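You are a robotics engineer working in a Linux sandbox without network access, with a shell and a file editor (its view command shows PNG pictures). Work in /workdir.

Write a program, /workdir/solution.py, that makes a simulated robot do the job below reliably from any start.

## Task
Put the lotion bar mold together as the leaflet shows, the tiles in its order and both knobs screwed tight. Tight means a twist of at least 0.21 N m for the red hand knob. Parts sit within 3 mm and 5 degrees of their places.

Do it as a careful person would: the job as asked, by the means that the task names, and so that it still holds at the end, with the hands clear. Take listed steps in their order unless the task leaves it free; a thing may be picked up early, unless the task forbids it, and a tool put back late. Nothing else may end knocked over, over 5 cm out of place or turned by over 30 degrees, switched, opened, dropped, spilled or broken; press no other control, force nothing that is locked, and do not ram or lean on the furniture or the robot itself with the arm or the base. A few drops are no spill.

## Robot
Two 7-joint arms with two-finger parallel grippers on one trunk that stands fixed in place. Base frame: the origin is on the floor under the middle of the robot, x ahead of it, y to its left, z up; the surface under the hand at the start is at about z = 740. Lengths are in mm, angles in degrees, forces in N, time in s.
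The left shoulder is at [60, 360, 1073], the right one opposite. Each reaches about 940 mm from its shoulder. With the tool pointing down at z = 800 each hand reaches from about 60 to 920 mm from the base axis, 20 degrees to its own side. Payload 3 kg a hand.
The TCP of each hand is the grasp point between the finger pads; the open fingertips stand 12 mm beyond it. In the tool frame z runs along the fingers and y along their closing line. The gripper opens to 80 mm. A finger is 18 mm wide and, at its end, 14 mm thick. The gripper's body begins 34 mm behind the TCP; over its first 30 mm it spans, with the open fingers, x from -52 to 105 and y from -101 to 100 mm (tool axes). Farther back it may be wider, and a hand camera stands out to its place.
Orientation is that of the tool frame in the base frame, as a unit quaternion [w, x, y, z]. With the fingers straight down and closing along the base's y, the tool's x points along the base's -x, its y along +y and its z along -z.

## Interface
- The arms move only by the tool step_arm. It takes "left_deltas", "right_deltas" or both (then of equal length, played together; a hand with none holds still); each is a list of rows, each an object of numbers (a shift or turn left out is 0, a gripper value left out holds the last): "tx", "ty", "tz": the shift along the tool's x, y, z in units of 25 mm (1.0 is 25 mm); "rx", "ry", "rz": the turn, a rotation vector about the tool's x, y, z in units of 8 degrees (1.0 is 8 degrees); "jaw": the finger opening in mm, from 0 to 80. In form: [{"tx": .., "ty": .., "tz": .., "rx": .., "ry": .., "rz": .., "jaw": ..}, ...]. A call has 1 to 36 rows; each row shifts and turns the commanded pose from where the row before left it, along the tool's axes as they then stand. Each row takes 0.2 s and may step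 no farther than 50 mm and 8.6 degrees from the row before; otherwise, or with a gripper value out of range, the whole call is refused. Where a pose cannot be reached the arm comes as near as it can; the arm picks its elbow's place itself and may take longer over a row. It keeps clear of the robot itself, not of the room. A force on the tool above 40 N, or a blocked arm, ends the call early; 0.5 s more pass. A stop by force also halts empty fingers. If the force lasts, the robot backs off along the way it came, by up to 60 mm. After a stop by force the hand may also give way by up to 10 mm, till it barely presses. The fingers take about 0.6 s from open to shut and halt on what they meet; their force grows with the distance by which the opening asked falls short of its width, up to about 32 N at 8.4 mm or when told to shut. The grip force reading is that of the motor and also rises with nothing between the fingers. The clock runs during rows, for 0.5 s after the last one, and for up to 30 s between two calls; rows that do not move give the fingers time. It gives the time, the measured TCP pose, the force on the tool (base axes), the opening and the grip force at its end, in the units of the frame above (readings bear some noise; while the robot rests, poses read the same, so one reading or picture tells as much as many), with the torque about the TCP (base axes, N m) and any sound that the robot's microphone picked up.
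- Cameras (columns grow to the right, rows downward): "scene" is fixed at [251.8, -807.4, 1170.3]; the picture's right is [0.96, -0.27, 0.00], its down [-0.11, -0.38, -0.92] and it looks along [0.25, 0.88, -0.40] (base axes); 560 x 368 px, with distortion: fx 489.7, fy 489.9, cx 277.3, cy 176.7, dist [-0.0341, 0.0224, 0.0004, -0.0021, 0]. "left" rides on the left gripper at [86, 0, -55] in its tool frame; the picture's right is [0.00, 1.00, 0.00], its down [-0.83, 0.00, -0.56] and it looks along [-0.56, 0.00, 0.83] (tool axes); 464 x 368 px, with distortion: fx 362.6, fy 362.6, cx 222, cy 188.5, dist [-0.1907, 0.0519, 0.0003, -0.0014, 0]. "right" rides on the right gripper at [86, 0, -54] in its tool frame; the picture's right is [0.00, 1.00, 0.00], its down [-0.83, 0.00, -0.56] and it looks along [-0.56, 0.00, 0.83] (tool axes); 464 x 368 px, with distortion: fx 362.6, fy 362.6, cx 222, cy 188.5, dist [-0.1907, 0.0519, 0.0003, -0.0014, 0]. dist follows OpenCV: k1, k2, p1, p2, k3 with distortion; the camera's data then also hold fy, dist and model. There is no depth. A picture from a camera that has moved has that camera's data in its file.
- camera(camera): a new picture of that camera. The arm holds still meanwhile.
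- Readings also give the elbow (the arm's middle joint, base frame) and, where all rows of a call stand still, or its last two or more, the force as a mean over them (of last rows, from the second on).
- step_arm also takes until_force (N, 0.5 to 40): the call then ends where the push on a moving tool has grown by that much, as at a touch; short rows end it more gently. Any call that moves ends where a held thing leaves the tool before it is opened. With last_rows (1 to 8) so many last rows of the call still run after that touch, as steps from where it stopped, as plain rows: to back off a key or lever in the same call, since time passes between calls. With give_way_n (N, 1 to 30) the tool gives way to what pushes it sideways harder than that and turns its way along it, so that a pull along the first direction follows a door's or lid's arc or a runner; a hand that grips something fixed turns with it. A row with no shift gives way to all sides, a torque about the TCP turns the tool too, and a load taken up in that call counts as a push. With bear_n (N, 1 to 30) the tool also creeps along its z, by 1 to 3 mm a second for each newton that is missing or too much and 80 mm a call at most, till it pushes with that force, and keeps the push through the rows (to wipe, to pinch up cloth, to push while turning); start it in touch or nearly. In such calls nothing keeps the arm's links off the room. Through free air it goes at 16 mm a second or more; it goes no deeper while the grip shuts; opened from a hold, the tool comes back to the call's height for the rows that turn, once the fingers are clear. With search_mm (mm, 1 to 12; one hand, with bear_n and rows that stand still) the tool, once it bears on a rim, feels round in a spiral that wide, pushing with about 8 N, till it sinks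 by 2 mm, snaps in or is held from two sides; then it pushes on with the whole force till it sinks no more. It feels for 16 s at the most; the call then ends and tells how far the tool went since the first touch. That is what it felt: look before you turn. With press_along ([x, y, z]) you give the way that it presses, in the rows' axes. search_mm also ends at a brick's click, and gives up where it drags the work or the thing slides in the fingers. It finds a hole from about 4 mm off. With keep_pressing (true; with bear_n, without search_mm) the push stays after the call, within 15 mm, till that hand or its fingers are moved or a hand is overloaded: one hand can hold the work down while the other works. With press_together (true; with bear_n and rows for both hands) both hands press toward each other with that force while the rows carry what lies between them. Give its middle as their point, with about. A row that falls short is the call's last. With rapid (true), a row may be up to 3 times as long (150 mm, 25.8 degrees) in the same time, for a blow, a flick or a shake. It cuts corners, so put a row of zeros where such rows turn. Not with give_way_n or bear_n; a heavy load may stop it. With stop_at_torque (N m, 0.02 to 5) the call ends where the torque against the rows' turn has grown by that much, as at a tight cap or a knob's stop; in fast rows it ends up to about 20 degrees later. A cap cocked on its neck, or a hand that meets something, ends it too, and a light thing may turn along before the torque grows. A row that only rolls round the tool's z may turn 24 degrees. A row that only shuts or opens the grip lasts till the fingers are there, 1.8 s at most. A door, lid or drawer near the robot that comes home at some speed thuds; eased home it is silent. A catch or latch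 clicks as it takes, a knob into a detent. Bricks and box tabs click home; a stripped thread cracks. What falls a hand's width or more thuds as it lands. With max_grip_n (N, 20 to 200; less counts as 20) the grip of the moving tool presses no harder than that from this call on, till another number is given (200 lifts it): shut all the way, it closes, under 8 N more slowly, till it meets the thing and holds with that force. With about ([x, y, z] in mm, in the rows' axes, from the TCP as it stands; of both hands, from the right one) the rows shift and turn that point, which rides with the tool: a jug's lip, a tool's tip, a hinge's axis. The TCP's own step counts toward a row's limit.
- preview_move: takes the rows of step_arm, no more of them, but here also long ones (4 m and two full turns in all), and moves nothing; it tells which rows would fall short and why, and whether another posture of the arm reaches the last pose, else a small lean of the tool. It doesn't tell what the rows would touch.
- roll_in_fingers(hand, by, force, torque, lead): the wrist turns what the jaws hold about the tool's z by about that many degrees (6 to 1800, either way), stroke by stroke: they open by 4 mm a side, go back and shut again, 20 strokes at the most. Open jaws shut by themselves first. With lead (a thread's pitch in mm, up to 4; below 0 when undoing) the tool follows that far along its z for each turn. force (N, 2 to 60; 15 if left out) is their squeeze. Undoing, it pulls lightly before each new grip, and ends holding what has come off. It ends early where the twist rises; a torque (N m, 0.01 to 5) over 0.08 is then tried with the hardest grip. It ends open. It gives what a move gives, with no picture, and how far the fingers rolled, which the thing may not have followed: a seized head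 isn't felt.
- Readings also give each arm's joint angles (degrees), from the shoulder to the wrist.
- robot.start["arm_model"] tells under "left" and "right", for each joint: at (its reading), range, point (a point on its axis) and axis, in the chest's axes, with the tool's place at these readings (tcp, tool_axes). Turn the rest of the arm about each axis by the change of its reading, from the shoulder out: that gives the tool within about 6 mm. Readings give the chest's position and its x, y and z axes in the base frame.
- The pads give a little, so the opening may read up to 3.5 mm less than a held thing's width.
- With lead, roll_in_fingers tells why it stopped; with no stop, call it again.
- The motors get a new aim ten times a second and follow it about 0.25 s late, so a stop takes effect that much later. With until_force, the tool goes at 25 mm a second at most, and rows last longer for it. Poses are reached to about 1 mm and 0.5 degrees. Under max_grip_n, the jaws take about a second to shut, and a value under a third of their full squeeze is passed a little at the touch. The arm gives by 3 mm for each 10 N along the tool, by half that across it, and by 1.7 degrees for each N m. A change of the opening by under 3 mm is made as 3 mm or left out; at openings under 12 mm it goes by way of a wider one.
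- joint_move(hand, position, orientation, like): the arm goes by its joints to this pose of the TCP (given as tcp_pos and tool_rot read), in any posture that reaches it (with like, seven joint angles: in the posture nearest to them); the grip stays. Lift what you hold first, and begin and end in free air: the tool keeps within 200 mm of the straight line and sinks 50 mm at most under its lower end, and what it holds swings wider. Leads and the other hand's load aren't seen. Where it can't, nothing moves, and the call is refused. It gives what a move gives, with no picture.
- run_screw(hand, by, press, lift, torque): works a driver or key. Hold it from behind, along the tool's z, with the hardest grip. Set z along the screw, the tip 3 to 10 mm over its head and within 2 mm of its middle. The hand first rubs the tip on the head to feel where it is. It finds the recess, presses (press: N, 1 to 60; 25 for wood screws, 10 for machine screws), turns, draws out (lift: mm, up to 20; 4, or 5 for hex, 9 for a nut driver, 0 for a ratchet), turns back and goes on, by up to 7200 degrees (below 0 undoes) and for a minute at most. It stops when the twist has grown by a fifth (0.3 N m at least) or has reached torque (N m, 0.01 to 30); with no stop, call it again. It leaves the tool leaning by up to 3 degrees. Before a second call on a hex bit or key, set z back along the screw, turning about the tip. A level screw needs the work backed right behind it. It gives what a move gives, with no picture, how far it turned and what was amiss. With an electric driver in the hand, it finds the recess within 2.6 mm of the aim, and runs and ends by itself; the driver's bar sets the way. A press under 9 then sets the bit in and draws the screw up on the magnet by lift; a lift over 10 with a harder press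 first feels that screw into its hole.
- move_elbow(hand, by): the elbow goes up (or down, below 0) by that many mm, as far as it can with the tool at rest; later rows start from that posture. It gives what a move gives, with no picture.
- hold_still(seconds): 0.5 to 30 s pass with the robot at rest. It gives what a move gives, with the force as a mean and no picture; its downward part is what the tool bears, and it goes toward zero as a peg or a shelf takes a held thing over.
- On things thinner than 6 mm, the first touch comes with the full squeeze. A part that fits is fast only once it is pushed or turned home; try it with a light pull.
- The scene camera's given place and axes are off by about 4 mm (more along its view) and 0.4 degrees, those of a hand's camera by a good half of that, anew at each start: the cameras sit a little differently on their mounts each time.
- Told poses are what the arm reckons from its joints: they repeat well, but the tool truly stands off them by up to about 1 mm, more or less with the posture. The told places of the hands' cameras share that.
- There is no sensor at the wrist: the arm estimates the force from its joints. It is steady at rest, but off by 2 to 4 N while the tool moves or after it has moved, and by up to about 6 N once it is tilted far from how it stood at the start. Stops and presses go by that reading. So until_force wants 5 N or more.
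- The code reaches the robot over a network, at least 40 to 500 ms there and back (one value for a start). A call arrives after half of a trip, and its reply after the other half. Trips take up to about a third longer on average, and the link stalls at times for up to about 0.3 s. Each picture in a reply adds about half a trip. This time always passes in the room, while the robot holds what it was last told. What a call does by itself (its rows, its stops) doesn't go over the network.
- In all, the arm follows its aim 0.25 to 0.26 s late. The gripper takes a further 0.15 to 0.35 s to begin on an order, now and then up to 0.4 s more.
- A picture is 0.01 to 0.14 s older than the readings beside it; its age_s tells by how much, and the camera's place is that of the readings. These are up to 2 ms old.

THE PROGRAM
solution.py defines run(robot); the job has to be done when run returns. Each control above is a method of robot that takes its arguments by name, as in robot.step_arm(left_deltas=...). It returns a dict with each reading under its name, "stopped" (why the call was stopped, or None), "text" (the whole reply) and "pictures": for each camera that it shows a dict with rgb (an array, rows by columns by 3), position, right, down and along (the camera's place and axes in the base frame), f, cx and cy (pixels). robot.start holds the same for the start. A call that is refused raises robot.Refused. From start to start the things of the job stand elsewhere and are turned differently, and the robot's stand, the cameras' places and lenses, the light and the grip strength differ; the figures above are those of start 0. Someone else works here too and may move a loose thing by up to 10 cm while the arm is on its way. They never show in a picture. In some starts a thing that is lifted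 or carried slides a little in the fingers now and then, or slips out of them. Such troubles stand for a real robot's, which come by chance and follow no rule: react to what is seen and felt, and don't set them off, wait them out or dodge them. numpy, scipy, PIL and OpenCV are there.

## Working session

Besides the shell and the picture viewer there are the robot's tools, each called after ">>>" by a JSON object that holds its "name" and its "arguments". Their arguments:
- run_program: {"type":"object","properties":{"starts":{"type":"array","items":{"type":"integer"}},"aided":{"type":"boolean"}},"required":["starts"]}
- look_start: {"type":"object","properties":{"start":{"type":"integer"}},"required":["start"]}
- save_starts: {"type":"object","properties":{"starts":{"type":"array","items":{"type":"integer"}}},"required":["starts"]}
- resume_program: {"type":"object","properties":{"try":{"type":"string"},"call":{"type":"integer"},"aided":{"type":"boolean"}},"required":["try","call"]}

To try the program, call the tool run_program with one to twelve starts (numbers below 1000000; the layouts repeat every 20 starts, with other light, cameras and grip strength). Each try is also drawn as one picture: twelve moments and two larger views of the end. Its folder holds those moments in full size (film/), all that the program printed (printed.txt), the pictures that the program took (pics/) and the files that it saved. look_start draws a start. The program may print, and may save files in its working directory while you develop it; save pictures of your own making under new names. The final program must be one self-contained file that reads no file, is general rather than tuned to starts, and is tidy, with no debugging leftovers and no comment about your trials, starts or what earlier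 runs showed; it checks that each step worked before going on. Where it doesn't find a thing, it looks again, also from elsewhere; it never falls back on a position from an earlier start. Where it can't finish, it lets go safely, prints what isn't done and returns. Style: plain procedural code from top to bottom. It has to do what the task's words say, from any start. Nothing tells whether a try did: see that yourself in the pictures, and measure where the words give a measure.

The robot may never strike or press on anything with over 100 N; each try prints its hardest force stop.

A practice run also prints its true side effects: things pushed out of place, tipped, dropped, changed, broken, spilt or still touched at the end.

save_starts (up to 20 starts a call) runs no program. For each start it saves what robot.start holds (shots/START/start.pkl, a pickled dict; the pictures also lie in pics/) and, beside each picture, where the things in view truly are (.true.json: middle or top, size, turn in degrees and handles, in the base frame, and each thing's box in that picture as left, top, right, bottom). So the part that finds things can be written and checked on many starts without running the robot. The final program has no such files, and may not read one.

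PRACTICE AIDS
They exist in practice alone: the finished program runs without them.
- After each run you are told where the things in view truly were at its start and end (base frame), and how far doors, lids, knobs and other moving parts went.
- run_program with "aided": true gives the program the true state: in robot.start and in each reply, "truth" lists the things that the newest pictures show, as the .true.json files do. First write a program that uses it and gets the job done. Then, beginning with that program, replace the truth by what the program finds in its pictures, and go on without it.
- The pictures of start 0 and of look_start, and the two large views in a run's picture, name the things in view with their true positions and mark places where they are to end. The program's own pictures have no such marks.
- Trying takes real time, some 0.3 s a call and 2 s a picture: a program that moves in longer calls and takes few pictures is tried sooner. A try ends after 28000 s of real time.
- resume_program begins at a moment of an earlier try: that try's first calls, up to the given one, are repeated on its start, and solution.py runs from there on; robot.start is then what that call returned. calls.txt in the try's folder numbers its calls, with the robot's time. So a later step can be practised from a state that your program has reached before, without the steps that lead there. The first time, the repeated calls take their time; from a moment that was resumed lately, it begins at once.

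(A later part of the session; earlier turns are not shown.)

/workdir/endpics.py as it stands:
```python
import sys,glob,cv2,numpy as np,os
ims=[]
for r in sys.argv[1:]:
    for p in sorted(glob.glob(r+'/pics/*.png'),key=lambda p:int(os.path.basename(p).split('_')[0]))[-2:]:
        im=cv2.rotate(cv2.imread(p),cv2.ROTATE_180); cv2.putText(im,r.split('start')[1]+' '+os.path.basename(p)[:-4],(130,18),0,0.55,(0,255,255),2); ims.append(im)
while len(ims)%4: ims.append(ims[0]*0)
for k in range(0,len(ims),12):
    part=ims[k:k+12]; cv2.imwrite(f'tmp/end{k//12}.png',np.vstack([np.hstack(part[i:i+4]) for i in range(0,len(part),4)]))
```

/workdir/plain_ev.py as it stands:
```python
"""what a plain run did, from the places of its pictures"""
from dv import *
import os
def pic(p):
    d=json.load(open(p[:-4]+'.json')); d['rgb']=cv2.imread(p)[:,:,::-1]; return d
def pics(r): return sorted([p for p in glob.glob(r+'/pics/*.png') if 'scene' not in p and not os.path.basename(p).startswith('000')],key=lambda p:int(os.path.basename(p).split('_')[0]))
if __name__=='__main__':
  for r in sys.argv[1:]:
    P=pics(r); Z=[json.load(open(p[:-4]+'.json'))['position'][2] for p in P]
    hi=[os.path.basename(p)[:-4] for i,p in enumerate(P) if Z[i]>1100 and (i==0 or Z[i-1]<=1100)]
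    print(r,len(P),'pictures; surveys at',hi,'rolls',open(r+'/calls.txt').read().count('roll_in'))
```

>>> {"name": "run_program", "arguments": {"starts": [127,128,129,130,132,133,134,135,136,137,138,139]}}

```text
start 127: the program ran to its end; ended at 1332 s after 590 calls; force stops 0; side effects: none; picture: runs/048_start127/film.png
truly, at the start (base frame, mm): mold base middle [661.0, 140.0, 790.0], turned -90.0 degrees; honeycomb tile middle [651.0, 350.0, 756.0], turned -90.0 degrees; flower tile middle [704.0, 513.0, 746.0], turned 40.0 degrees; leaf tile middle [779.0, 359.0, 756.0], turned -117.0 degrees; star tile middle [555.0, 501.0, 752.0], turned 27.0 degrees; stripe tile middle [540.0, 415.0, 756.0], turned -104.0 degrees; long mold wall middle [523.0, 140.0, 772.0], turned -90.0 degrees; long mold wall middle [569.0, 140.0, 772.0], turned -90.0 degrees; mold end middle [771.0, -105.0, 769.0], turned 0.0 degrees; mold divider middle [728.0, -105.0, 769.0], turned 0.0 degrees; mold divider middle [685.0, -105.0, 769.0], turned 0.0 degrees; mold divider middle [642.0, -105.0, 769.0], turned 0.0 degrees; mold divider middle [599.0, -105.0, 769.0], turned 0.0 degrees; mold end middle [556.0, -105.0, 769.0], turned 0.0 degrees; clamp frame middle [775.0, 140.0, 766.0], turned -90.0 degrees; red hand knob middle [586.0, 350.0, 760.0], turned -90.0 degrees
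truly, at the end (base frame, mm): mold base middle [657.0, 138.0, 790.0], turned -91.0 degrees; honeycomb tile middle [659.0, 218.0, 776.0], turned -91.0 degrees; flower tile middle [659.0, 178.0, 776.0], turned -91.0 degrees; leaf tile middle [658.0, 138.0, 776.0], turned -91.0 degrees; star tile middle [657.0, 98.0, 776.0], turned -91.0 degrees; stripe tile middle [656.0, 58.0, 776.0], turned -91.0 degrees; long mold wall middle [626.0, 139.0, 786.0], turned -91.0 degrees; long mold wall middle [690.0, 137.0, 786.0], turned -91.0 degrees; mold end middle [656.0, 36.0, 789.0], turned -91.0 degrees; mold divider middle [657.0, 78.0, 789.0], turned -92.0 degrees; mold divider middle [658.0, 118.0, 789.0], turned 89.0 degrees; mold divider middle [659.0, 198.0, 789.0], turned 88.0 degrees; mold divider middle [658.0, 158.0, 789.0], turned 89.0 degrees; mold end middle [660.0, 240.0, 789.0], turned 88.0 degrees; clamp frame middle [658.0, 138.0, 812.0], turned -91.0 degrees; red hand knob middle [655.0, 5.0, 826.0], turned -130.0 degrees
The mold is put together and both knobs are tight.

start 128: the program ran to its end; ended at 1370 s after 615 calls; force stops 0; side effects: none; picture: runs/048_start128/film.png
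truly, at the start (base frame, mm): mold base middle [511.0, 90.0, 790.0], turned -90.0 degrees; honeycomb tile middle [487.0, 309.0, 756.0], turned -70.0 degrees; flower tile middle [641.0, 431.0, 753.0], turned 111.0 degrees; leaf tile middle [570.0, 315.0, 756.0], turned -13.0 degrees; star tile middle [402.0, 414.0, 756.0], turned 40.0 degrees; stripe tile middle [522.0, 478.0, 746.0], turned -68.0 degrees; long mold wall middle [373.0, 90.0, 772.0], turned -90.0 degrees; long mold wall middle [419.0, 90.0, 772.0], turned -90.0 degrees; mold end middle [621.0, -155.0, 769.0], turned 0.0 degrees; mold divider middle [578.0, -155.0, 769.0], turned 0.0 degrees; mold divider middle [535.0, -155.0, 769.0], turned 0.0 degrees; mold divider middle [492.0, -155.0, 769.0], turned 0.0 degrees; mold divider middle [449.0, -155.0, 769.0], turned 0.0 degrees; mold end middle [406.0, -155.0, 769.0], turned 0.0 degrees; clamp frame middle [625.0, 90.0, 766.0], turned -90.0 degrees; red hand knob middle [405.0, 265.0, 760.0], turned 162.0 degrees
truly, at the end (base frame, mm): mold base middle [506.0, 90.0, 790.0], turned -91.0 degrees; honeycomb tile middle [508.0, 169.0, 776.0], turned -91.0 degrees; flower tile middle [507.0, 129.0, 776.0], turned 89.0 degrees; leaf tile middle [506.0, 89.0, 776.0], turned -91.0 degrees; star tile middle [506.0, 49.0, 776.0], turned -91.0 degrees; stripe tile middle [506.0, 9.0, 776.0], turned -91.0 degrees; long mold wall middle [474.0, 90.0, 786.0], turned -91.0 degrees; long mold wall middle [538.0, 89.0, 786.0], turned -91.0 degrees; mold end middle [508.0, 191.0, 789.0], turned 89.0 degrees; mold divider middle [507.0, 109.0, 789.0], turned 89.0 degrees; mold divider middle [507.0, 149.0, 789.0], turned 89.0 degrees; mold divider middle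 [506.0, 70.0, 789.0], turned -91.0 degrees; mold divider middle [506.0, 30.0, 789.0], turned -91.0 degrees; mold end middle [505.0, -12.0, 789.0], turned -91.0 degrees; clamp frame middle [506.0, 89.0, 812.0], turned -91.0 degrees; red hand knob middle [505.0, -43.0, 826.0], turned 117.0 degrees
The mold is put together and both knobs are tight.

start 129: the program ran to its end; ended at 1360 s after 545 calls; force stops 0; side effects: none; picture: runs/048_start129/film.png
truly, at the start (base frame, mm): mold base middle [513.0, 14.0, 790.0], turned -88.0 degrees; honeycomb tile middle [517.0, 205.0, 756.0], turned -170.0 degrees; flower tile middle [452.0, 284.0, 756.0], turned -99.0 degrees; leaf tile middle [639.0, 211.0, 756.0], turned 107.0 degrees; star tile middle [447.0, 422.0, 746.0], turned 176.0 degrees; stripe tile middle [547.0, 437.0, 746.0], turned -34.0 degrees; long mold wall middle [376.0, 9.0, 772.0], turned -88.0 degrees; long mold wall middle [422.0, 11.0, 772.0], turned -88.0 degrees; mold end middle [633.0, -227.0, 769.0], turned 2.0 degrees; mold divider middle [590.0, -228.0, 769.0], turned 2.0 degrees; mold divider middle [547.0, -230.0, 769.0], turned 2.0 degrees; mold divider middle [504.0, -232.0, 769.0], turned 2.0 degrees; mold divider middle [461.0, -233.0, 769.0], turned 2.0 degrees; mold end middle [418.0, -235.0, 769.0], turned 2.0 degrees; clamp frame middle [627.0, 18.0, 766.0], turned -88.0 degrees; red hand knob middle [431.0, 221.0, 760.0], turned -88.0 degrees
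truly, at the end (base frame, mm): mold base middle [499.0, -6.0, 790.0], turned -92.0 degrees; honeycomb tile middle [501.0, 74.0, 776.0], turned 88.0 degrees; flower tile middle [500.0, 34.0, 776.0], turned -92.0 degrees; leaf tile middle [498.0, -6.0, 776.0], turned 88.0 degrees; star tile middle [497.0, -46.0, 776.0], turned 88.0 degrees; stripe tile middle [496.0, -86.0, 776.0], turned -92.0 degrees; long mold wall middle [467.0, -5.0, 786.0], turned -92.0 degrees; long mold wall middle [530.0, -7.0, 786.0], turned -92.0 degrees; mold end middle [495.0, -108.0, 789.0], turned -92.0 degrees; mold divider middle [497.0, -66.0, 789.0], turned -92.0 degrees; mold divider middle [499.0, 14.0, 789.0], turned -92.0 degrees; mold divider middle [501.0, 54.0, 789.0], turned -92.0 degrees; mold divider middle [498.0, -26.0, 789.0], turned -92.0 degrees; mold end middle [502.0, 96.0, 789.0], turned -92.0 degrees; clamp frame middle [500.0, -6.0, 812.0], turned -92.0 degrees; red hand knob middle [494.0, -139.0, 826.0], turned -159.0 degrees
The mold is put together and both knobs are tight.

start 130: the program ran to its end; ended at 1391 s after 565 calls; force stops 0; side effects: none; picture: runs/048_start130/film.png
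truly, at the start (base frame, mm): mold base middle [564.0, -16.0, 790.0], turned -88.0 degrees; honeycomb tile middle [569.0, 197.0, 756.0], turned 136.0 degrees; flower tile middle [560.0, 283.0, 756.0], turned 27.0 degrees; leaf tile middle [646.0, 197.0, 756.0], turned -88.0 degrees; star tile middle [629.0, 383.0, 746.0], turned 105.0 degrees; stripe tile middle [488.0, 313.0, 756.0], turned -169.0 degrees; long mold wall middle [426.0, -22.0, 772.0], turned -88.0 degrees; long mold wall middle [472.0, -20.0, 772.0], turned -88.0 degrees; mold end middle [684.0, -256.0, 769.0], turned 2.0 degrees; mold divider middle [641.0, -258.0, 769.0], turned 2.0 degrees; mold divider middle [598.0, -260.0, 769.0], turned 2.0 degrees; mold divider middle [555.0, -262.0, 769.0], turned 2.0 degrees; mold divider middle [512.0, -263.0, 769.0], turned 2.0 degrees; mold end middle [469.0, -265.0, 769.0], turned 2.0 degrees; clamp frame middle [678.0, -11.0, 766.0], turned -88.0 degrees; red hand knob middle [481.0, 191.0, 760.0], turned -88.0 degrees
truly, at the end (base frame, mm): mold base middle [560.0, -16.0, 790.0], turned -89.0 degrees; honeycomb tile middle [558.0, 64.0, 776.0], turned 91.0 degrees; flower tile middle [559.0, 24.0, 776.0], turned -89.0 degrees; leaf tile middle [560.0, -16.0, 776.0], turned -89.0 degrees; star tile middle [561.0, -56.0, 776.0], turned 91.0 degrees; stripe tile middle [562.0, -96.0, 776.0], turned 91.0 degrees; long mold wall middle [528.0, -16.0, 786.0], turned -89.0 degrees; long mold wall middle [592.0, -15.0, 786.0], turned -89.0 degrees; mold end middle [562.0, -117.0, 789.0], turned -89.0 degrees; mold divider middle [561.0, -75.0, 789.0], turned -89.0 degrees; mold divider middle [559.0, 5.0, 789.0], turned -89.0 degrees; mold divider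 middle [558.0, 45.0, 789.0], turned -89.0 degrees; mold divider middle [560.0, -35.0, 789.0], turned -89.0 degrees; mold end middle [557.0, 86.0, 789.0], turned -89.0 degrees; clamp frame middle [560.0, -16.0, 812.0], turned -89.0 degrees; red hand knob middle [563.0, -149.0, 826.0], turned -154.0 degrees
The mold is put together and both knobs are tight.

start 132: the program ran to its end; ended at 1365 s after 547 calls; force stops 0; side effects: none; picture: runs/048_start132/film.png
truly, at the start (base frame, mm): mold base middle [506.0, 26.0, 790.0], turned -89.0 degrees; honeycomb tile middle [567.0, 236.0, 756.0], turned -172.0 degrees; flower tile middle [544.0, 415.0, 746.0], turned -94.0 degrees; leaf tile middle [635.0, 231.0, 756.0], turned -26.0 degrees; star tile middle [391.0, 309.0, 756.0], turned -89.0 degrees; stripe tile middle [583.0, 313.0, 756.0], turned 146.0 degrees; long mold wall middle [368.0, 24.0, 772.0], turned -89.0 degrees; long mold wall middle [414.0, 24.0, 772.0], turned -89.0 degrees; mold end middle [621.0, -217.0, 769.0], turned 1.0 degrees; mold divider middle [578.0, -218.0, 769.0], turned 1.0 degrees; mold divider middle [535.0, -218.0, 769.0], turned 1.0 degrees; mold divider middle [492.0, -219.0, 769.0], turned 1.0 degrees; mold divider middle [449.0, -220.0, 769.0], turned 1.0 degrees; mold end middle [406.0, -221.0, 769.0], turned 1.0 degrees; clamp frame middle [620.0, 28.0, 766.0], turned -89.0 degrees; red hand knob middle [427.0, 235.0, 760.0], turned -89.0 degrees
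truly, at the end (base frame, mm): mold base middle [502.0, 27.0, 790.0], turned -89.0 degrees; honeycomb tile middle [500.0, 107.0, 776.0], turned 91.0 degrees; flower tile middle [501.0, 67.0, 776.0], turned -89.0 degrees; leaf tile middle [502.0, 26.0, 776.0], turned -89.0 degrees; star tile middle [503.0, -13.0, 776.0], turned -89.0 degrees; stripe tile middle [504.0, -53.0, 776.0], turned 91.0 degrees; long mold wall middle [470.0, 26.0, 786.0], turned -89.0 degrees; long mold wall middle [534.0, 28.0, 786.0], turned -89.0 degrees; mold end middle [504.0, -75.0, 789.0], turned -89.0 degrees; mold divider middle [503.0, -33.0, 789.0], turned -89.0 degrees; mold divider middle [501.0, 47.0, 789.0], turned -89.0 degrees; mold divider middle [500.0, 87.0, 789.0], turned -89.0 degrees; mold divider middle [502.0, 7.0, 789.0], turned -89.0 degrees; mold end middle [499.0, 129.0, 789.0], turned -89.0 degrees; clamp frame middle [503.0, 27.0, 812.0], turned -89.0 degrees; red hand knob middle [505.0, -106.0, 826.0], turned -156.0 degrees
The mold is put together and both knobs are tight.

start 133: the program ran to its end; ended at 395 s after 160 calls; force stops 0; side effects: none; picture: runs/048_start133/film.png
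truly, at the start (base frame, mm): mold base middle [503.0, -13.0, 790.0], turned -90.0 degrees; honeycomb tile middle [529.0, 193.0, 756.0], turned -4.0 degrees; flower tile middle [401.0, 274.0, 756.0], turned 68.0 degrees; leaf tile middle [620.0, 196.0, 756.0], turned 176.0 degrees; star tile middle [376.0, 389.0, 746.0], turned 64.0 degrees; stripe tile middle [507.0, 308.0, 756.0], turned 26.0 degrees; long mold wall middle [365.0, -12.0, 772.0], turned -90.0 degrees; long mold wall middle [411.0, -12.0, 772.0], turned -90.0 degrees; mold end middle [612.0, -258.0, 769.0], turned 0.0 degrees; mold divider middle [569.0, -258.0, 769.0], turned 0.0 degrees; mold divider middle [526.0, -258.0, 769.0], turned 0.0 degrees; mold divider middle [483.0, -258.0, 769.0], turned 0.0 degrees; mold divider middle [440.0, -257.0, 769.0], turned 0.0 degrees; mold end middle [397.0, -257.0, 769.0], turned 0.0 degrees; clamp frame middle [617.0, -14.0, 766.0], turned -90.0 degrees; red hand knob middle [430.0, 198.0, 760.0], turned -90.0 degrees
truly, at the end (base frame, mm): mold base middle [503.0, -13.0, 790.0], turned -90.0 degrees; honeycomb tile middle [552.0, 225.0, 777.0], turned -30.0 degrees; flower tile middle [401.0, 274.0, 756.0], turned 68.0 degrees; leaf tile middle [620.0, 196.0, 756.0], turned 176.0 degrees; star tile middle [376.0, 389.0, 746.0], turned 64.0 degrees; stripe tile middle [507.0, 308.0, 756.0], turned 26.0 degrees; long mold wall middle [365.0, -12.0, 772.0], turned -90.0 degrees; long mold wall middle [411.0, -12.0, 772.0], turned -90.0 degrees; mold end middle [612.0, -258.0, 769.0], turned 0.0 degrees; mold divider middle [569.0, -258.0, 769.0], turned 0.0 degrees; mold divider middle [526.0, -258.0, 769.0], turned 0.0 degrees; mold divider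 middle [483.0, -258.0, 769.0], turned 0.0 degrees; mold divider middle [440.0, -257.0, 769.0], turned 0.0 degrees; mold end middle [397.0, -257.0, 769.0], turned 0.0 degrees; clamp frame middle [617.0, -14.0, 766.0], turned -90.0 degrees; red hand knob middle [430.0, 198.0, 760.0], turned -90.0 degrees
Not done: still to be fitted and screwed down: yellow tile, purple tile, green tile, pink tile, orange tile, wall, wall, end, end, divider, divider, divider, divider, clamp frame, knob, knob.

start 134: the program ran to its end; ended at 1501 s after 565 calls; force stops 0; side effects: none; picture: runs/048_start134/film.png
truly, at the start (base frame, mm): mold base middle [575.0, 115.0, 790.0], turned -90.0 degrees; honeycomb tile middle [596.0, 314.0, 756.0], turned -46.0 degrees; flower tile middle [687.0, 406.0, 756.0], turned 30.0 degrees; leaf tile middle [676.0, 301.0, 756.0], turned 74.0 degrees; star tile middle [591.0, 391.0, 756.0], turned 51.0 degrees; stripe tile middle [607.0, 495.0, 746.0], turned -169.0 degrees; long mold wall middle [437.0, 116.0, 772.0], turned -90.0 degrees; long mold wall middle [483.0, 116.0, 772.0], turned -90.0 degrees; mold end middle [683.0, -131.0, 769.0], turned 0.0 degrees; mold divider middle [640.0, -130.0, 769.0], turned 0.0 degrees; mold divider middle [597.0, -130.0, 769.0], turned 0.0 degrees; mold divider middle [554.0, -130.0, 769.0], turned 0.0 degrees; mold divider middle [511.0, -129.0, 769.0], turned 0.0 degrees; mold end middle [468.0, -129.0, 769.0], turned 0.0 degrees; clamp frame middle [689.0, 114.0, 766.0], turned -90.0 degrees; red hand knob middle [481.0, 270.0, 760.0], turned 102.0 degrees
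truly, at the end (base frame, mm): mold base middle [572.0, 115.0, 790.0], turned -89.0 degrees; honeycomb tile middle [571.0, 195.0, 776.0], turned -89.0 degrees; flower tile middle [572.0, 155.0, 776.0], turned -89.0 degrees; leaf tile middle [572.0, 115.0, 776.0], turned 91.0 degrees; star tile middle [572.0, 75.0, 776.0], turned 91.0 degrees; stripe tile middle [573.0, 35.0, 776.0], turned 90.0 degrees; long mold wall middle [540.0, 114.0, 786.0], turned -90.0 degrees; long mold wall middle [604.0, 115.0, 786.0], turned -90.0 degrees; mold end middle [573.0, 12.0, 789.0], turned -90.0 degrees; mold divider middle [573.0, 55.0, 789.0], turned -89.0 degrees; mold divider middle [572.0, 135.0, 789.0], turned 91.0 degrees; mold divider middle [572.0, 174.0, 789.0], turned 91.0 degrees; mold divider middle [573.0, 94.0, 789.0], turned 91.0 degrees; mold end middle [572.0, 216.0, 789.0], turned 90.0 degrees; clamp frame middle [573.0, 115.0, 812.0], turned -90.0 degrees; red hand knob middle [573.0, -18.0, 826.0], turned 58.0 degrees
The mold is put together and both knobs are tight.

start 135: the program ran to its end; ended at 1657 s after 626 calls; force stops 0; side effects: none; picture: runs/048_start135/film.png
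truly, at the start (base frame, mm): mold base middle [561.0, -10.0, 790.0], turned -90.0 degrees; honeycomb tile middle [551.0, 200.0, 756.0], turned -90.0 degrees; flower tile middle [625.0, 330.0, 754.0], turned 15.0 degrees; leaf tile middle [627.0, 223.0, 756.0], turned -172.0 degrees; star tile middle [541.0, 380.0, 746.0], turned -66.0 degrees; stripe tile middle [697.0, 268.0, 756.0], turned 159.0 degrees; long mold wall middle [423.0, -10.0, 772.0], turned -90.0 degrees; long mold wall middle [469.0, -10.0, 772.0], turned -90.0 degrees; mold end middle [671.0, -255.0, 769.0], turned 0.0 degrees; mold divider middle [628.0, -255.0, 769.0], turned 0.0 degrees; mold divider middle [585.0, -255.0, 769.0], turned 0.0 degrees; mold divider middle [542.0, -255.0, 769.0], turned 0.0 degrees; mold divider middle [499.0, -255.0, 769.0], turned 0.0 degrees; mold end middle [456.0, -255.0, 769.0], turned 0.0 degrees; clamp frame middle [675.0, -10.0, 766.0], turned -90.0 degrees; red hand knob middle [473.0, 182.0, 760.0], turned 87.0 degrees
truly, at the end (base frame, mm): mold base middle [556.0, -10.0, 790.0], turned -91.0 degrees; honeycomb tile middle [557.0, 70.0, 776.0], turned -91.0 degrees; flower tile middle [557.0, 30.0, 776.0], turned -91.0 degrees; leaf tile middle [556.0, -10.0, 776.0], turned 89.0 degrees; star tile middle [555.0, -50.0, 776.0], turned -91.0 degrees; stripe tile middle [554.0, -90.0, 776.0], turned 89.0 degrees; long mold wall middle [524.0, -10.0, 786.0], turned -91.0 degrees; long mold wall middle [588.0, -11.0, 786.0], turned -91.0 degrees; mold end middle [558.0, 92.0, 789.0], turned -91.0 degrees; mold divider middle [556.0, -30.0, 789.0], turned -91.0 degrees; mold divider middle [556.0, 9.0, 789.0], turned -91.0 degrees; mold divider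 middle [557.0, 50.0, 789.0], turned -91.0 degrees; mold divider middle [555.0, -70.0, 789.0], turned -91.0 degrees; mold end middle [554.0, -112.0, 789.0], turned -91.0 degrees; clamp frame middle [557.0, -10.0, 812.0], turned -91.0 degrees; red hand knob middle [553.0, -143.0, 826.0], turned 18.0 degrees
The mold is put together and both knobs are tight.

start 136: the program ran to its end; ended at 1455 s after 568 calls; force stops 0; side effects: none; picture: runs/048_start136/film.png
truly, at the start (base frame, mm): mold base middle [561.0, 40.0, 790.0], turned -90.0 degrees; honeycomb tile middle [564.0, 250.0, 756.0], turned -126.0 degrees; flower tile middle [628.0, 328.0, 756.0], turned -171.0 degrees; leaf tile middle [651.0, 250.0, 756.0], turned -90.0 degrees; star tile middle [501.0, 390.0, 752.0], turned -9.0 degrees; stripe tile middle [619.0, 412.0, 746.0], turned -89.0 degrees; long mold wall middle [423.0, 40.0, 772.0], turned -90.0 degrees; long mold wall middle [469.0, 40.0, 772.0], turned -90.0 degrees; mold end middle [671.0, -205.0, 769.0], turned 0.0 degrees; mold divider middle [628.0, -205.0, 769.0], turned 0.0 degrees; mold divider middle [585.0, -205.0, 769.0], turned 0.0 degrees; mold divider middle [542.0, -205.0, 769.0], turned 0.0 degrees; mold divider middle [499.0, -205.0, 769.0], turned 0.0 degrees; mold end middle [456.0, -205.0, 769.0], turned 0.0 degrees; clamp frame middle [675.0, 40.0, 766.0], turned -90.0 degrees; red hand knob middle [498.0, 240.0, 760.0], turned 86.0 degrees
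truly, at the end (base frame, mm): mold base middle [556.0, 40.0, 790.0], turned -92.0 degrees; honeycomb tile middle [558.0, 120.0, 776.0], turned -91.0 degrees; flower tile middle [557.0, 80.0, 776.0], turned 89.0 degrees; leaf tile middle [556.0, 39.0, 776.0], turned -92.0 degrees; star tile middle [555.0, 0.0, 776.0], turned -91.0 degrees; stripe tile middle [554.0, -40.0, 776.0], turned -92.0 degrees; long mold wall middle [524.0, 41.0, 786.0], turned -92.0 degrees; long mold wall middle [588.0, 39.0, 786.0], turned -92.0 degrees; mold end middle [553.0, -62.0, 789.0], turned -92.0 degrees; mold divider middle [554.0, -19.0, 789.0], turned -92.0 degrees; mold divider middle [556.0, 60.0, 789.0], turned -92.0 degrees; mold divider middle [557.0, 100.0, 789.0], turned -92.0 degrees; mold divider middle [555.0, 20.0, 789.0], turned -92.0 degrees; mold end middle [559.0, 142.0, 789.0], turned -92.0 degrees; clamp frame middle [556.0, 40.0, 812.0], turned -92.0 degrees; red hand knob middle [552.0, -93.0, 826.0], turned 26.0 degrees
The mold is put together and both knobs are tight.

start 137: the program ran to its end; ended at 1361 s after 521 calls; force stops 0; side effects: none; picture: runs/048_start137/film.png
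truly, at the start (base frame, mm): mold base middle [611.0, -10.0, 790.0], turned -90.0 degrees; honeycomb tile middle [611.0, 195.0, 756.0], turned -49.0 degrees; flower tile middle [492.0, 377.0, 746.0], turned 71.0 degrees; leaf tile middle [748.0, 182.0, 756.0], turned 157.0 degrees; star tile middle [686.0, 342.0, 752.0], turned 180.0 degrees; stripe tile middle [588.0, 358.0, 746.0], turned 80.0 degrees; long mold wall middle [473.0, -10.0, 772.0], turned -90.0 degrees; long mold wall middle [519.0, -10.0, 772.0], turned -90.0 degrees; mold end middle [721.0, -255.0, 769.0], turned 0.0 degrees; mold divider middle [678.0, -255.0, 769.0], turned 0.0 degrees; mold divider middle [635.0, -255.0, 769.0], turned 0.0 degrees; mold divider middle [592.0, -255.0, 769.0], turned 0.0 degrees; mold divider middle [549.0, -255.0, 769.0], turned 0.0 degrees; mold end middle [506.0, -255.0, 769.0], turned 0.0 degrees; clamp frame middle [725.0, -10.0, 766.0], turned -90.0 degrees; red hand knob middle [527.0, 184.0, 760.0], turned -80.0 degrees
truly, at the end (base frame, mm): mold base middle [609.0, -11.0, 790.0], turned -91.0 degrees; honeycomb tile middle [610.0, 69.0, 776.0], turned -90.0 degrees; flower tile middle [609.0, 29.0, 776.0], turned 89.0 degrees; leaf tile middle [609.0, -11.0, 776.0], turned 89.0 degrees; star tile middle [609.0, -51.0, 776.0], turned 90.0 degrees; stripe tile middle [608.0, -91.0, 776.0], turned 90.0 degrees; long mold wall middle [577.0, -11.0, 786.0], turned -90.0 degrees; long mold wall middle [641.0, -11.0, 786.0], turned -90.0 degrees; mold end middle [608.0, -113.0, 789.0], turned -90.0 degrees; mold divider middle [609.0, -71.0, 789.0], turned -90.0 degrees; mold divider middle [609.0, 9.0, 789.0], turned -90.0 degrees; mold divider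 middle [610.0, 50.0, 789.0], turned -90.0 degrees; mold divider middle [609.0, -31.0, 789.0], turned -90.0 degrees; mold end middle [610.0, 91.0, 789.0], turned -90.0 degrees; clamp frame middle [610.0, -11.0, 812.0], turned -91.0 degrees; red hand knob middle [608.0, -144.0, 826.0], turned -147.0 degrees
The mold is put together and both knobs are tight.

start 138: the program ran to its end; ended at 1259 s after 533 calls; force stops 0; side effects: none; picture: runs/048_start138/film.png
truly, at the start (base frame, mm): mold base middle [521.0, 14.0, 790.0], turned -91.0 degrees; honeycomb tile middle [541.0, 233.0, 756.0], turned 175.0 degrees; flower tile middle [470.0, 415.0, 746.0], turned -93.0 degrees; leaf tile middle [629.0, 228.0, 756.0], turned 154.0 degrees; star tile middle [444.0, 288.0, 756.0], turned -158.0 degrees; stripe tile middle [525.0, 337.0, 756.0], turned 81.0 degrees; long mold wall middle [383.0, 17.0, 772.0], turned -91.0 degrees; long mold wall middle [429.0, 16.0, 772.0], turned -91.0 degrees; mold end middle [626.0, -233.0, 769.0], turned -1.0 degrees; mold divider middle [583.0, -232.0, 769.0], turned -1.0 degrees; mold divider middle [540.0, -231.0, 769.0], turned -1.0 degrees; mold divider middle [497.0, -230.0, 769.0], turned -1.0 degrees; mold divider middle [454.0, -229.0, 769.0], turned -1.0 degrees; mold end middle [411.0, -228.0, 769.0], turned -1.0 degrees; clamp frame middle [635.0, 12.0, 766.0], turned -91.0 degrees; red hand knob middle [451.0, 226.0, 760.0], turned -91.0 degrees
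truly, at the end (base frame, mm): mold base middle [511.0, 11.0, 790.0], turned -93.0 degrees; honeycomb tile middle [515.0, 91.0, 776.0], turned 87.0 degrees; flower tile middle [514.0, 51.0, 776.0], turned -93.0 degrees; leaf tile middle [512.0, 11.0, 776.0], turned 87.0 degrees; star tile middle [510.0, -29.0, 776.0], turned 87.0 degrees; stripe tile middle [508.0, -69.0, 776.0], turned 87.0 degrees; long mold wall middle [480.0, 12.0, 786.0], turned -93.0 degrees; long mold wall middle [543.0, 9.0, 786.0], turned -93.0 degrees; mold end middle [507.0, -91.0, 789.0], turned -93.0 degrees; mold divider middle [509.0, -49.0, 789.0], turned -92.0 degrees; mold divider middle [513.0, 31.0, 789.0], turned -93.0 degrees; mold divider middle [515.0, 71.0, 789.0], turned -92.0 degrees; mold divider middle [511.0, -10.0, 789.0], turned -92.0 degrees; mold end middle [517.0, 113.0, 789.0], turned -92.0 degrees; clamp frame middle [512.0, 10.0, 812.0], turned -93.0 degrees; red hand knob middle [505.0, -122.0, 826.0], turned -171.0 degrees
The mold is put together and both knobs are tight.

start 139: the program ran to its end; ended at 1287 s after 562 calls; force stops 0; side effects: none; picture: runs/048_start139/film.png
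truly, at the start (base frame, mm): mold base middle [569.0, -41.0, 790.0], turned -91.0 degrees; honeycomb tile middle [565.0, 198.0, 756.0], turned 138.0 degrees; flower tile middle [679.0, 360.0, 746.0], turned 1.0 degrees; leaf tile middle [652.0, 145.0, 756.0], turned 179.0 degrees; star tile middle [560.0, 273.0, 756.0], turned -11.0 degrees; stripe tile middle [503.0, 365.0, 746.0], turned 86.0 degrees; long mold wall middle [431.0, -40.0, 772.0], turned -91.0 degrees; long mold wall middle [477.0, -40.0, 772.0], turned -91.0 degrees; mold end middle [676.0, -288.0, 769.0], turned -1.0 degrees; mold divider middle [633.0, -287.0, 769.0], turned -1.0 degrees; mold divider middle [590.0, -287.0, 769.0], turned -1.0 degrees; mold divider middle [547.0, -286.0, 769.0], turned -1.0 degrees; mold divider middle [504.0, -286.0, 769.0], turned -1.0 degrees; mold end middle [461.0, -285.0, 769.0], turned -1.0 degrees; clamp frame middle [683.0, -43.0, 766.0], turned -91.0 degrees; red hand knob middle [496.0, 170.0, 760.0], turned -91.0 degrees
truly, at the end (base frame, mm): mold base middle [564.0, -42.0, 790.0], turned -91.0 degrees; honeycomb tile middle [565.0, 38.0, 776.0], turned 89.0 degrees; flower tile middle [565.0, -2.0, 776.0], turned -91.0 degrees; leaf tile middle [565.0, -42.0, 776.0], turned 89.0 degrees; star tile middle [564.0, -82.0, 776.0], turned -91.0 degrees; stripe tile middle [564.0, -122.0, 776.0], turned 89.0 degrees; long mold wall middle [533.0, -42.0, 786.0], turned -91.0 degrees; long mold wall middle [596.0, -43.0, 786.0], turned -91.0 degrees; mold end middle [563.0, -144.0, 789.0], turned -91.0 degrees; mold divider middle [564.0, -103.0, 789.0], turned -91.0 degrees; mold divider middle [565.0, -22.0, 789.0], turned -91.0 degrees;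 mold divider middle [565.0, 17.0, 789.0], turned -91.0 degrees; mold divider middle [564.0, -62.0, 789.0], turned -91.0 degrees; mold end middle [566.0, 60.0, 789.0], turned -91.0 degrees; clamp frame middle [565.0, -43.0, 812.0], turned -91.0 degrees; red hand knob middle [566.0, 91.0, 826.0], turned -107.0 degrees
The mold is put together and both knobs are tight.
```

```bash
cd /workdir && python endpics.py runs/047_* && ls tmp/end*
```

```text
tmp/end0.png
tmp/end1.png
```

```bash
cd /workdir && cp -r src src_v48 && cp solution.py solution_v48.py && cat runs/048_start133/calls.txt | cut -c1-200 | head -170; ls runs/048_start133/pics | grep png | tr '\n' ' '; cat seq.py
```

```text
1 1.5 s joint_move
2 2.9 s step_arm
3 4.6 s joint_move
4 6.0 s step_arm
5 6.3 s camera
6 8.0 s joint_move
7 9.4 s step_arm
8 9.7 s camera
9 11.6 s joint_move
10 13.0 s step_arm
11 13.3 s camera
12 15.2 s joint_move
13 16.6 s step_arm
14 16.9 s camera
15 18.9 s joint_move
16 20.3 s step_arm
17 20.6 s camera
18 22.9 s joint_move
19 24.3 s step_arm
20 26.5 s joint_move
21 27.9 s step_arm
22 28.3 s camera
23 30.0 s joint_move
24 31.4 s step_arm
25 31.7 s camera
26 34.3 s joint_move
27 36.5 s step_arm
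28 36.9 s camera
29 38.7 s joint_move
30 40.0 s step_arm
31 40.3 s camera
32 43.0 s joint_move
33 45.2 s step_arm
34 45.5 s camera
35 50.8 s joint_move
36 52.1 s step_arm
37 52.4 s camera
38 55.5 s step_arm
39 55.8 s camera
40 68.8 s step_arm
41 72.5 s joint_move
42 74.0 s step_arm
43 75.9 s joint_move
44 77.7 s step_arm
45 78.1 s camera
46 81.3 s step_arm
47 81.6 s camera
48 87.6 s step_arm
49 87.9 s camera
50 89.5 s step_arm
51 91.7 s step_arm
52 92.0 s camera
53 94.3 s step_arm
54 96.1 s step_arm
55 97.9 s step_arm
56 99.6 s step_arm
57 102.5 s step_arm
58 104.4 s step_arm
59 104.6 s camera
60 107.8 s step_arm
61 108.1 s camera
62 114.3 s step_arm
63 114.6 s camera
64 116.4 s step_arm
65 118.6 s step_arm
66 119.0 s camera
67 121.2 s step_arm
68 122.8 s step_arm
69 124.6 s step_arm
70 132.6 s step_arm
71 132.9 s camera
72 135.4 s step_arm
73 137.0 s step_arm
74 138.6 s step_arm
75 143.5 s step_arm
76 145.1 s step_arm
77 145.3 s camera
78 148.5 s step_arm
79 148.8 s camera
80 159.0 s step_arm
81 159.3 s camera
82 162.2 s step_arm
83 162.5 s camera
84 165.6 s step_arm
85 165.9 s camera
86 177.8 s step_arm
87 178.1 s camera
88 180.9 s step_arm
89 181.3 s camera
90 184.5 s step_arm
91 184.8 s camera
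92 196.2 s step_arm
93 196.5 s camera
94 199.4 s step_arm
95 199.7 s camera
96 202.9 s step_arm
97 203.2 s camera
98 214.8 s step_arm
99 215.1 s camera
100 218.0 s step_arm
101 218.3 s camera
102 221.5 s step_arm
103 221.8 s camera
104 233.2 s step_arm
105 233.6 s camera
106 236.4 s step_arm
107 236.7 s camera
108 239.9 s step_arm
109 240.2 s camera
110 252.1 s step_arm
111 252.5 s camera
112 255.4 s step_arm
113 255.7 s camera
114 258.9 s step_arm
115 259.2 s camera
116 270.6 s step_arm
117 270.8 s camera
118 273.8 s step_arm
119 274.1 s camera
120 277.3 s step_arm
121 277.6 s camera
122 288.8 s step_arm
123 289.1 s camera
124 292.0 s step_arm
125 292.4 s camera
126 295.5 s step_arm
127 295.8 s camera
128 307.4 s step_arm
129 307.7 s camera
130 310.6 s step_arm
131 310.9 s camera
132 314.1 s step_arm
133 314.4 s camera
134 326.1 s step_arm
135 326.3 s camera
136 329.2 s step_arm
137 329.5 s camera
138 332.6 s step_arm
139 333.0 s camera
140 344.8 s step_arm
141 345.1 s camera
142 348.0 s step_arm
143 348.4 s camera
144 351.5 s step_arm
145 351.8 s camera
146 363.4 s step_arm
147 363.7 s camera
148 366.6 s step_arm
149 366.9 s camera
150 370.1 s step_arm
151 370.4 s camera
152 381.7 s step_arm
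153 382.0 s camera
154 385.0 s step_arm
155 385.3 s camera
156 388.4 s step_arm
157 388.7 s camera
158 390.9 s step_arm
159 393.0 s joint_move
160 394.4 s step_arm
000_left.png 000_right.png 000_scene.png 006_left.png 009_left.png 013_left.png 017_left.png 020_left.png 027_right.png 030_right.png 034_right.png 038_right.png 042_right.png 046_right.png 048_right.png 057_left.png 060_left.png 063_left.png 066_left.png 075_left.png 078_left.png 081_left.png 084_left.png 091_left.png 098_left.png 100_left.png 103_left.png 105_left.png 107_left.png 110_left.png 112_left.png 114_left.png 117_left.png 119_left.png 121_left.png 124_left.png 126_left.png 128_left.png 131_left.png 133_left.png 135_left.png 138_left.png 140_left.png 142_left.png 145_left.png 147_left.png 149_left.png 152_left.png 154_left.png 156_left.png 159_left.png 161_left.png 163_left.png 166_left.png 168_left.png 170_left.png 173_left.png 175_left.png 177_left.png 180_left.png 182_left.png 184_left.png 186_left.png 189_left.png 191_left.png """seq.py RUN:NUMBER:BEFORE:AFTER ... : a row of pictures round each number"""
from plain_ev import *
rows=[]
for a in sys.argv[1:]:
    r,n,b,c=a.split(':'); r='runs/'+r; P=pics(r); i=next(i for i,p in enumerate(P) if int(os.path.basename(p).split('_')[0])>=int(n))
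    for p in P[i-int(b):i+int(c)]:
        im=cv2.resize(cv2.rotate(cv2.imread(p),cv2.ROTATE_180),None,fx=0.66,fy=0.66,interpolation=cv2.INTER_AREA); cv2.putText(im,r.split('start')[1]+' '+os.path.basename(p)[:-4],(80,16),0,0.5,(0,255,255),2); rows.append(im)
sheet(rows,'tmp/a.png',6)
```

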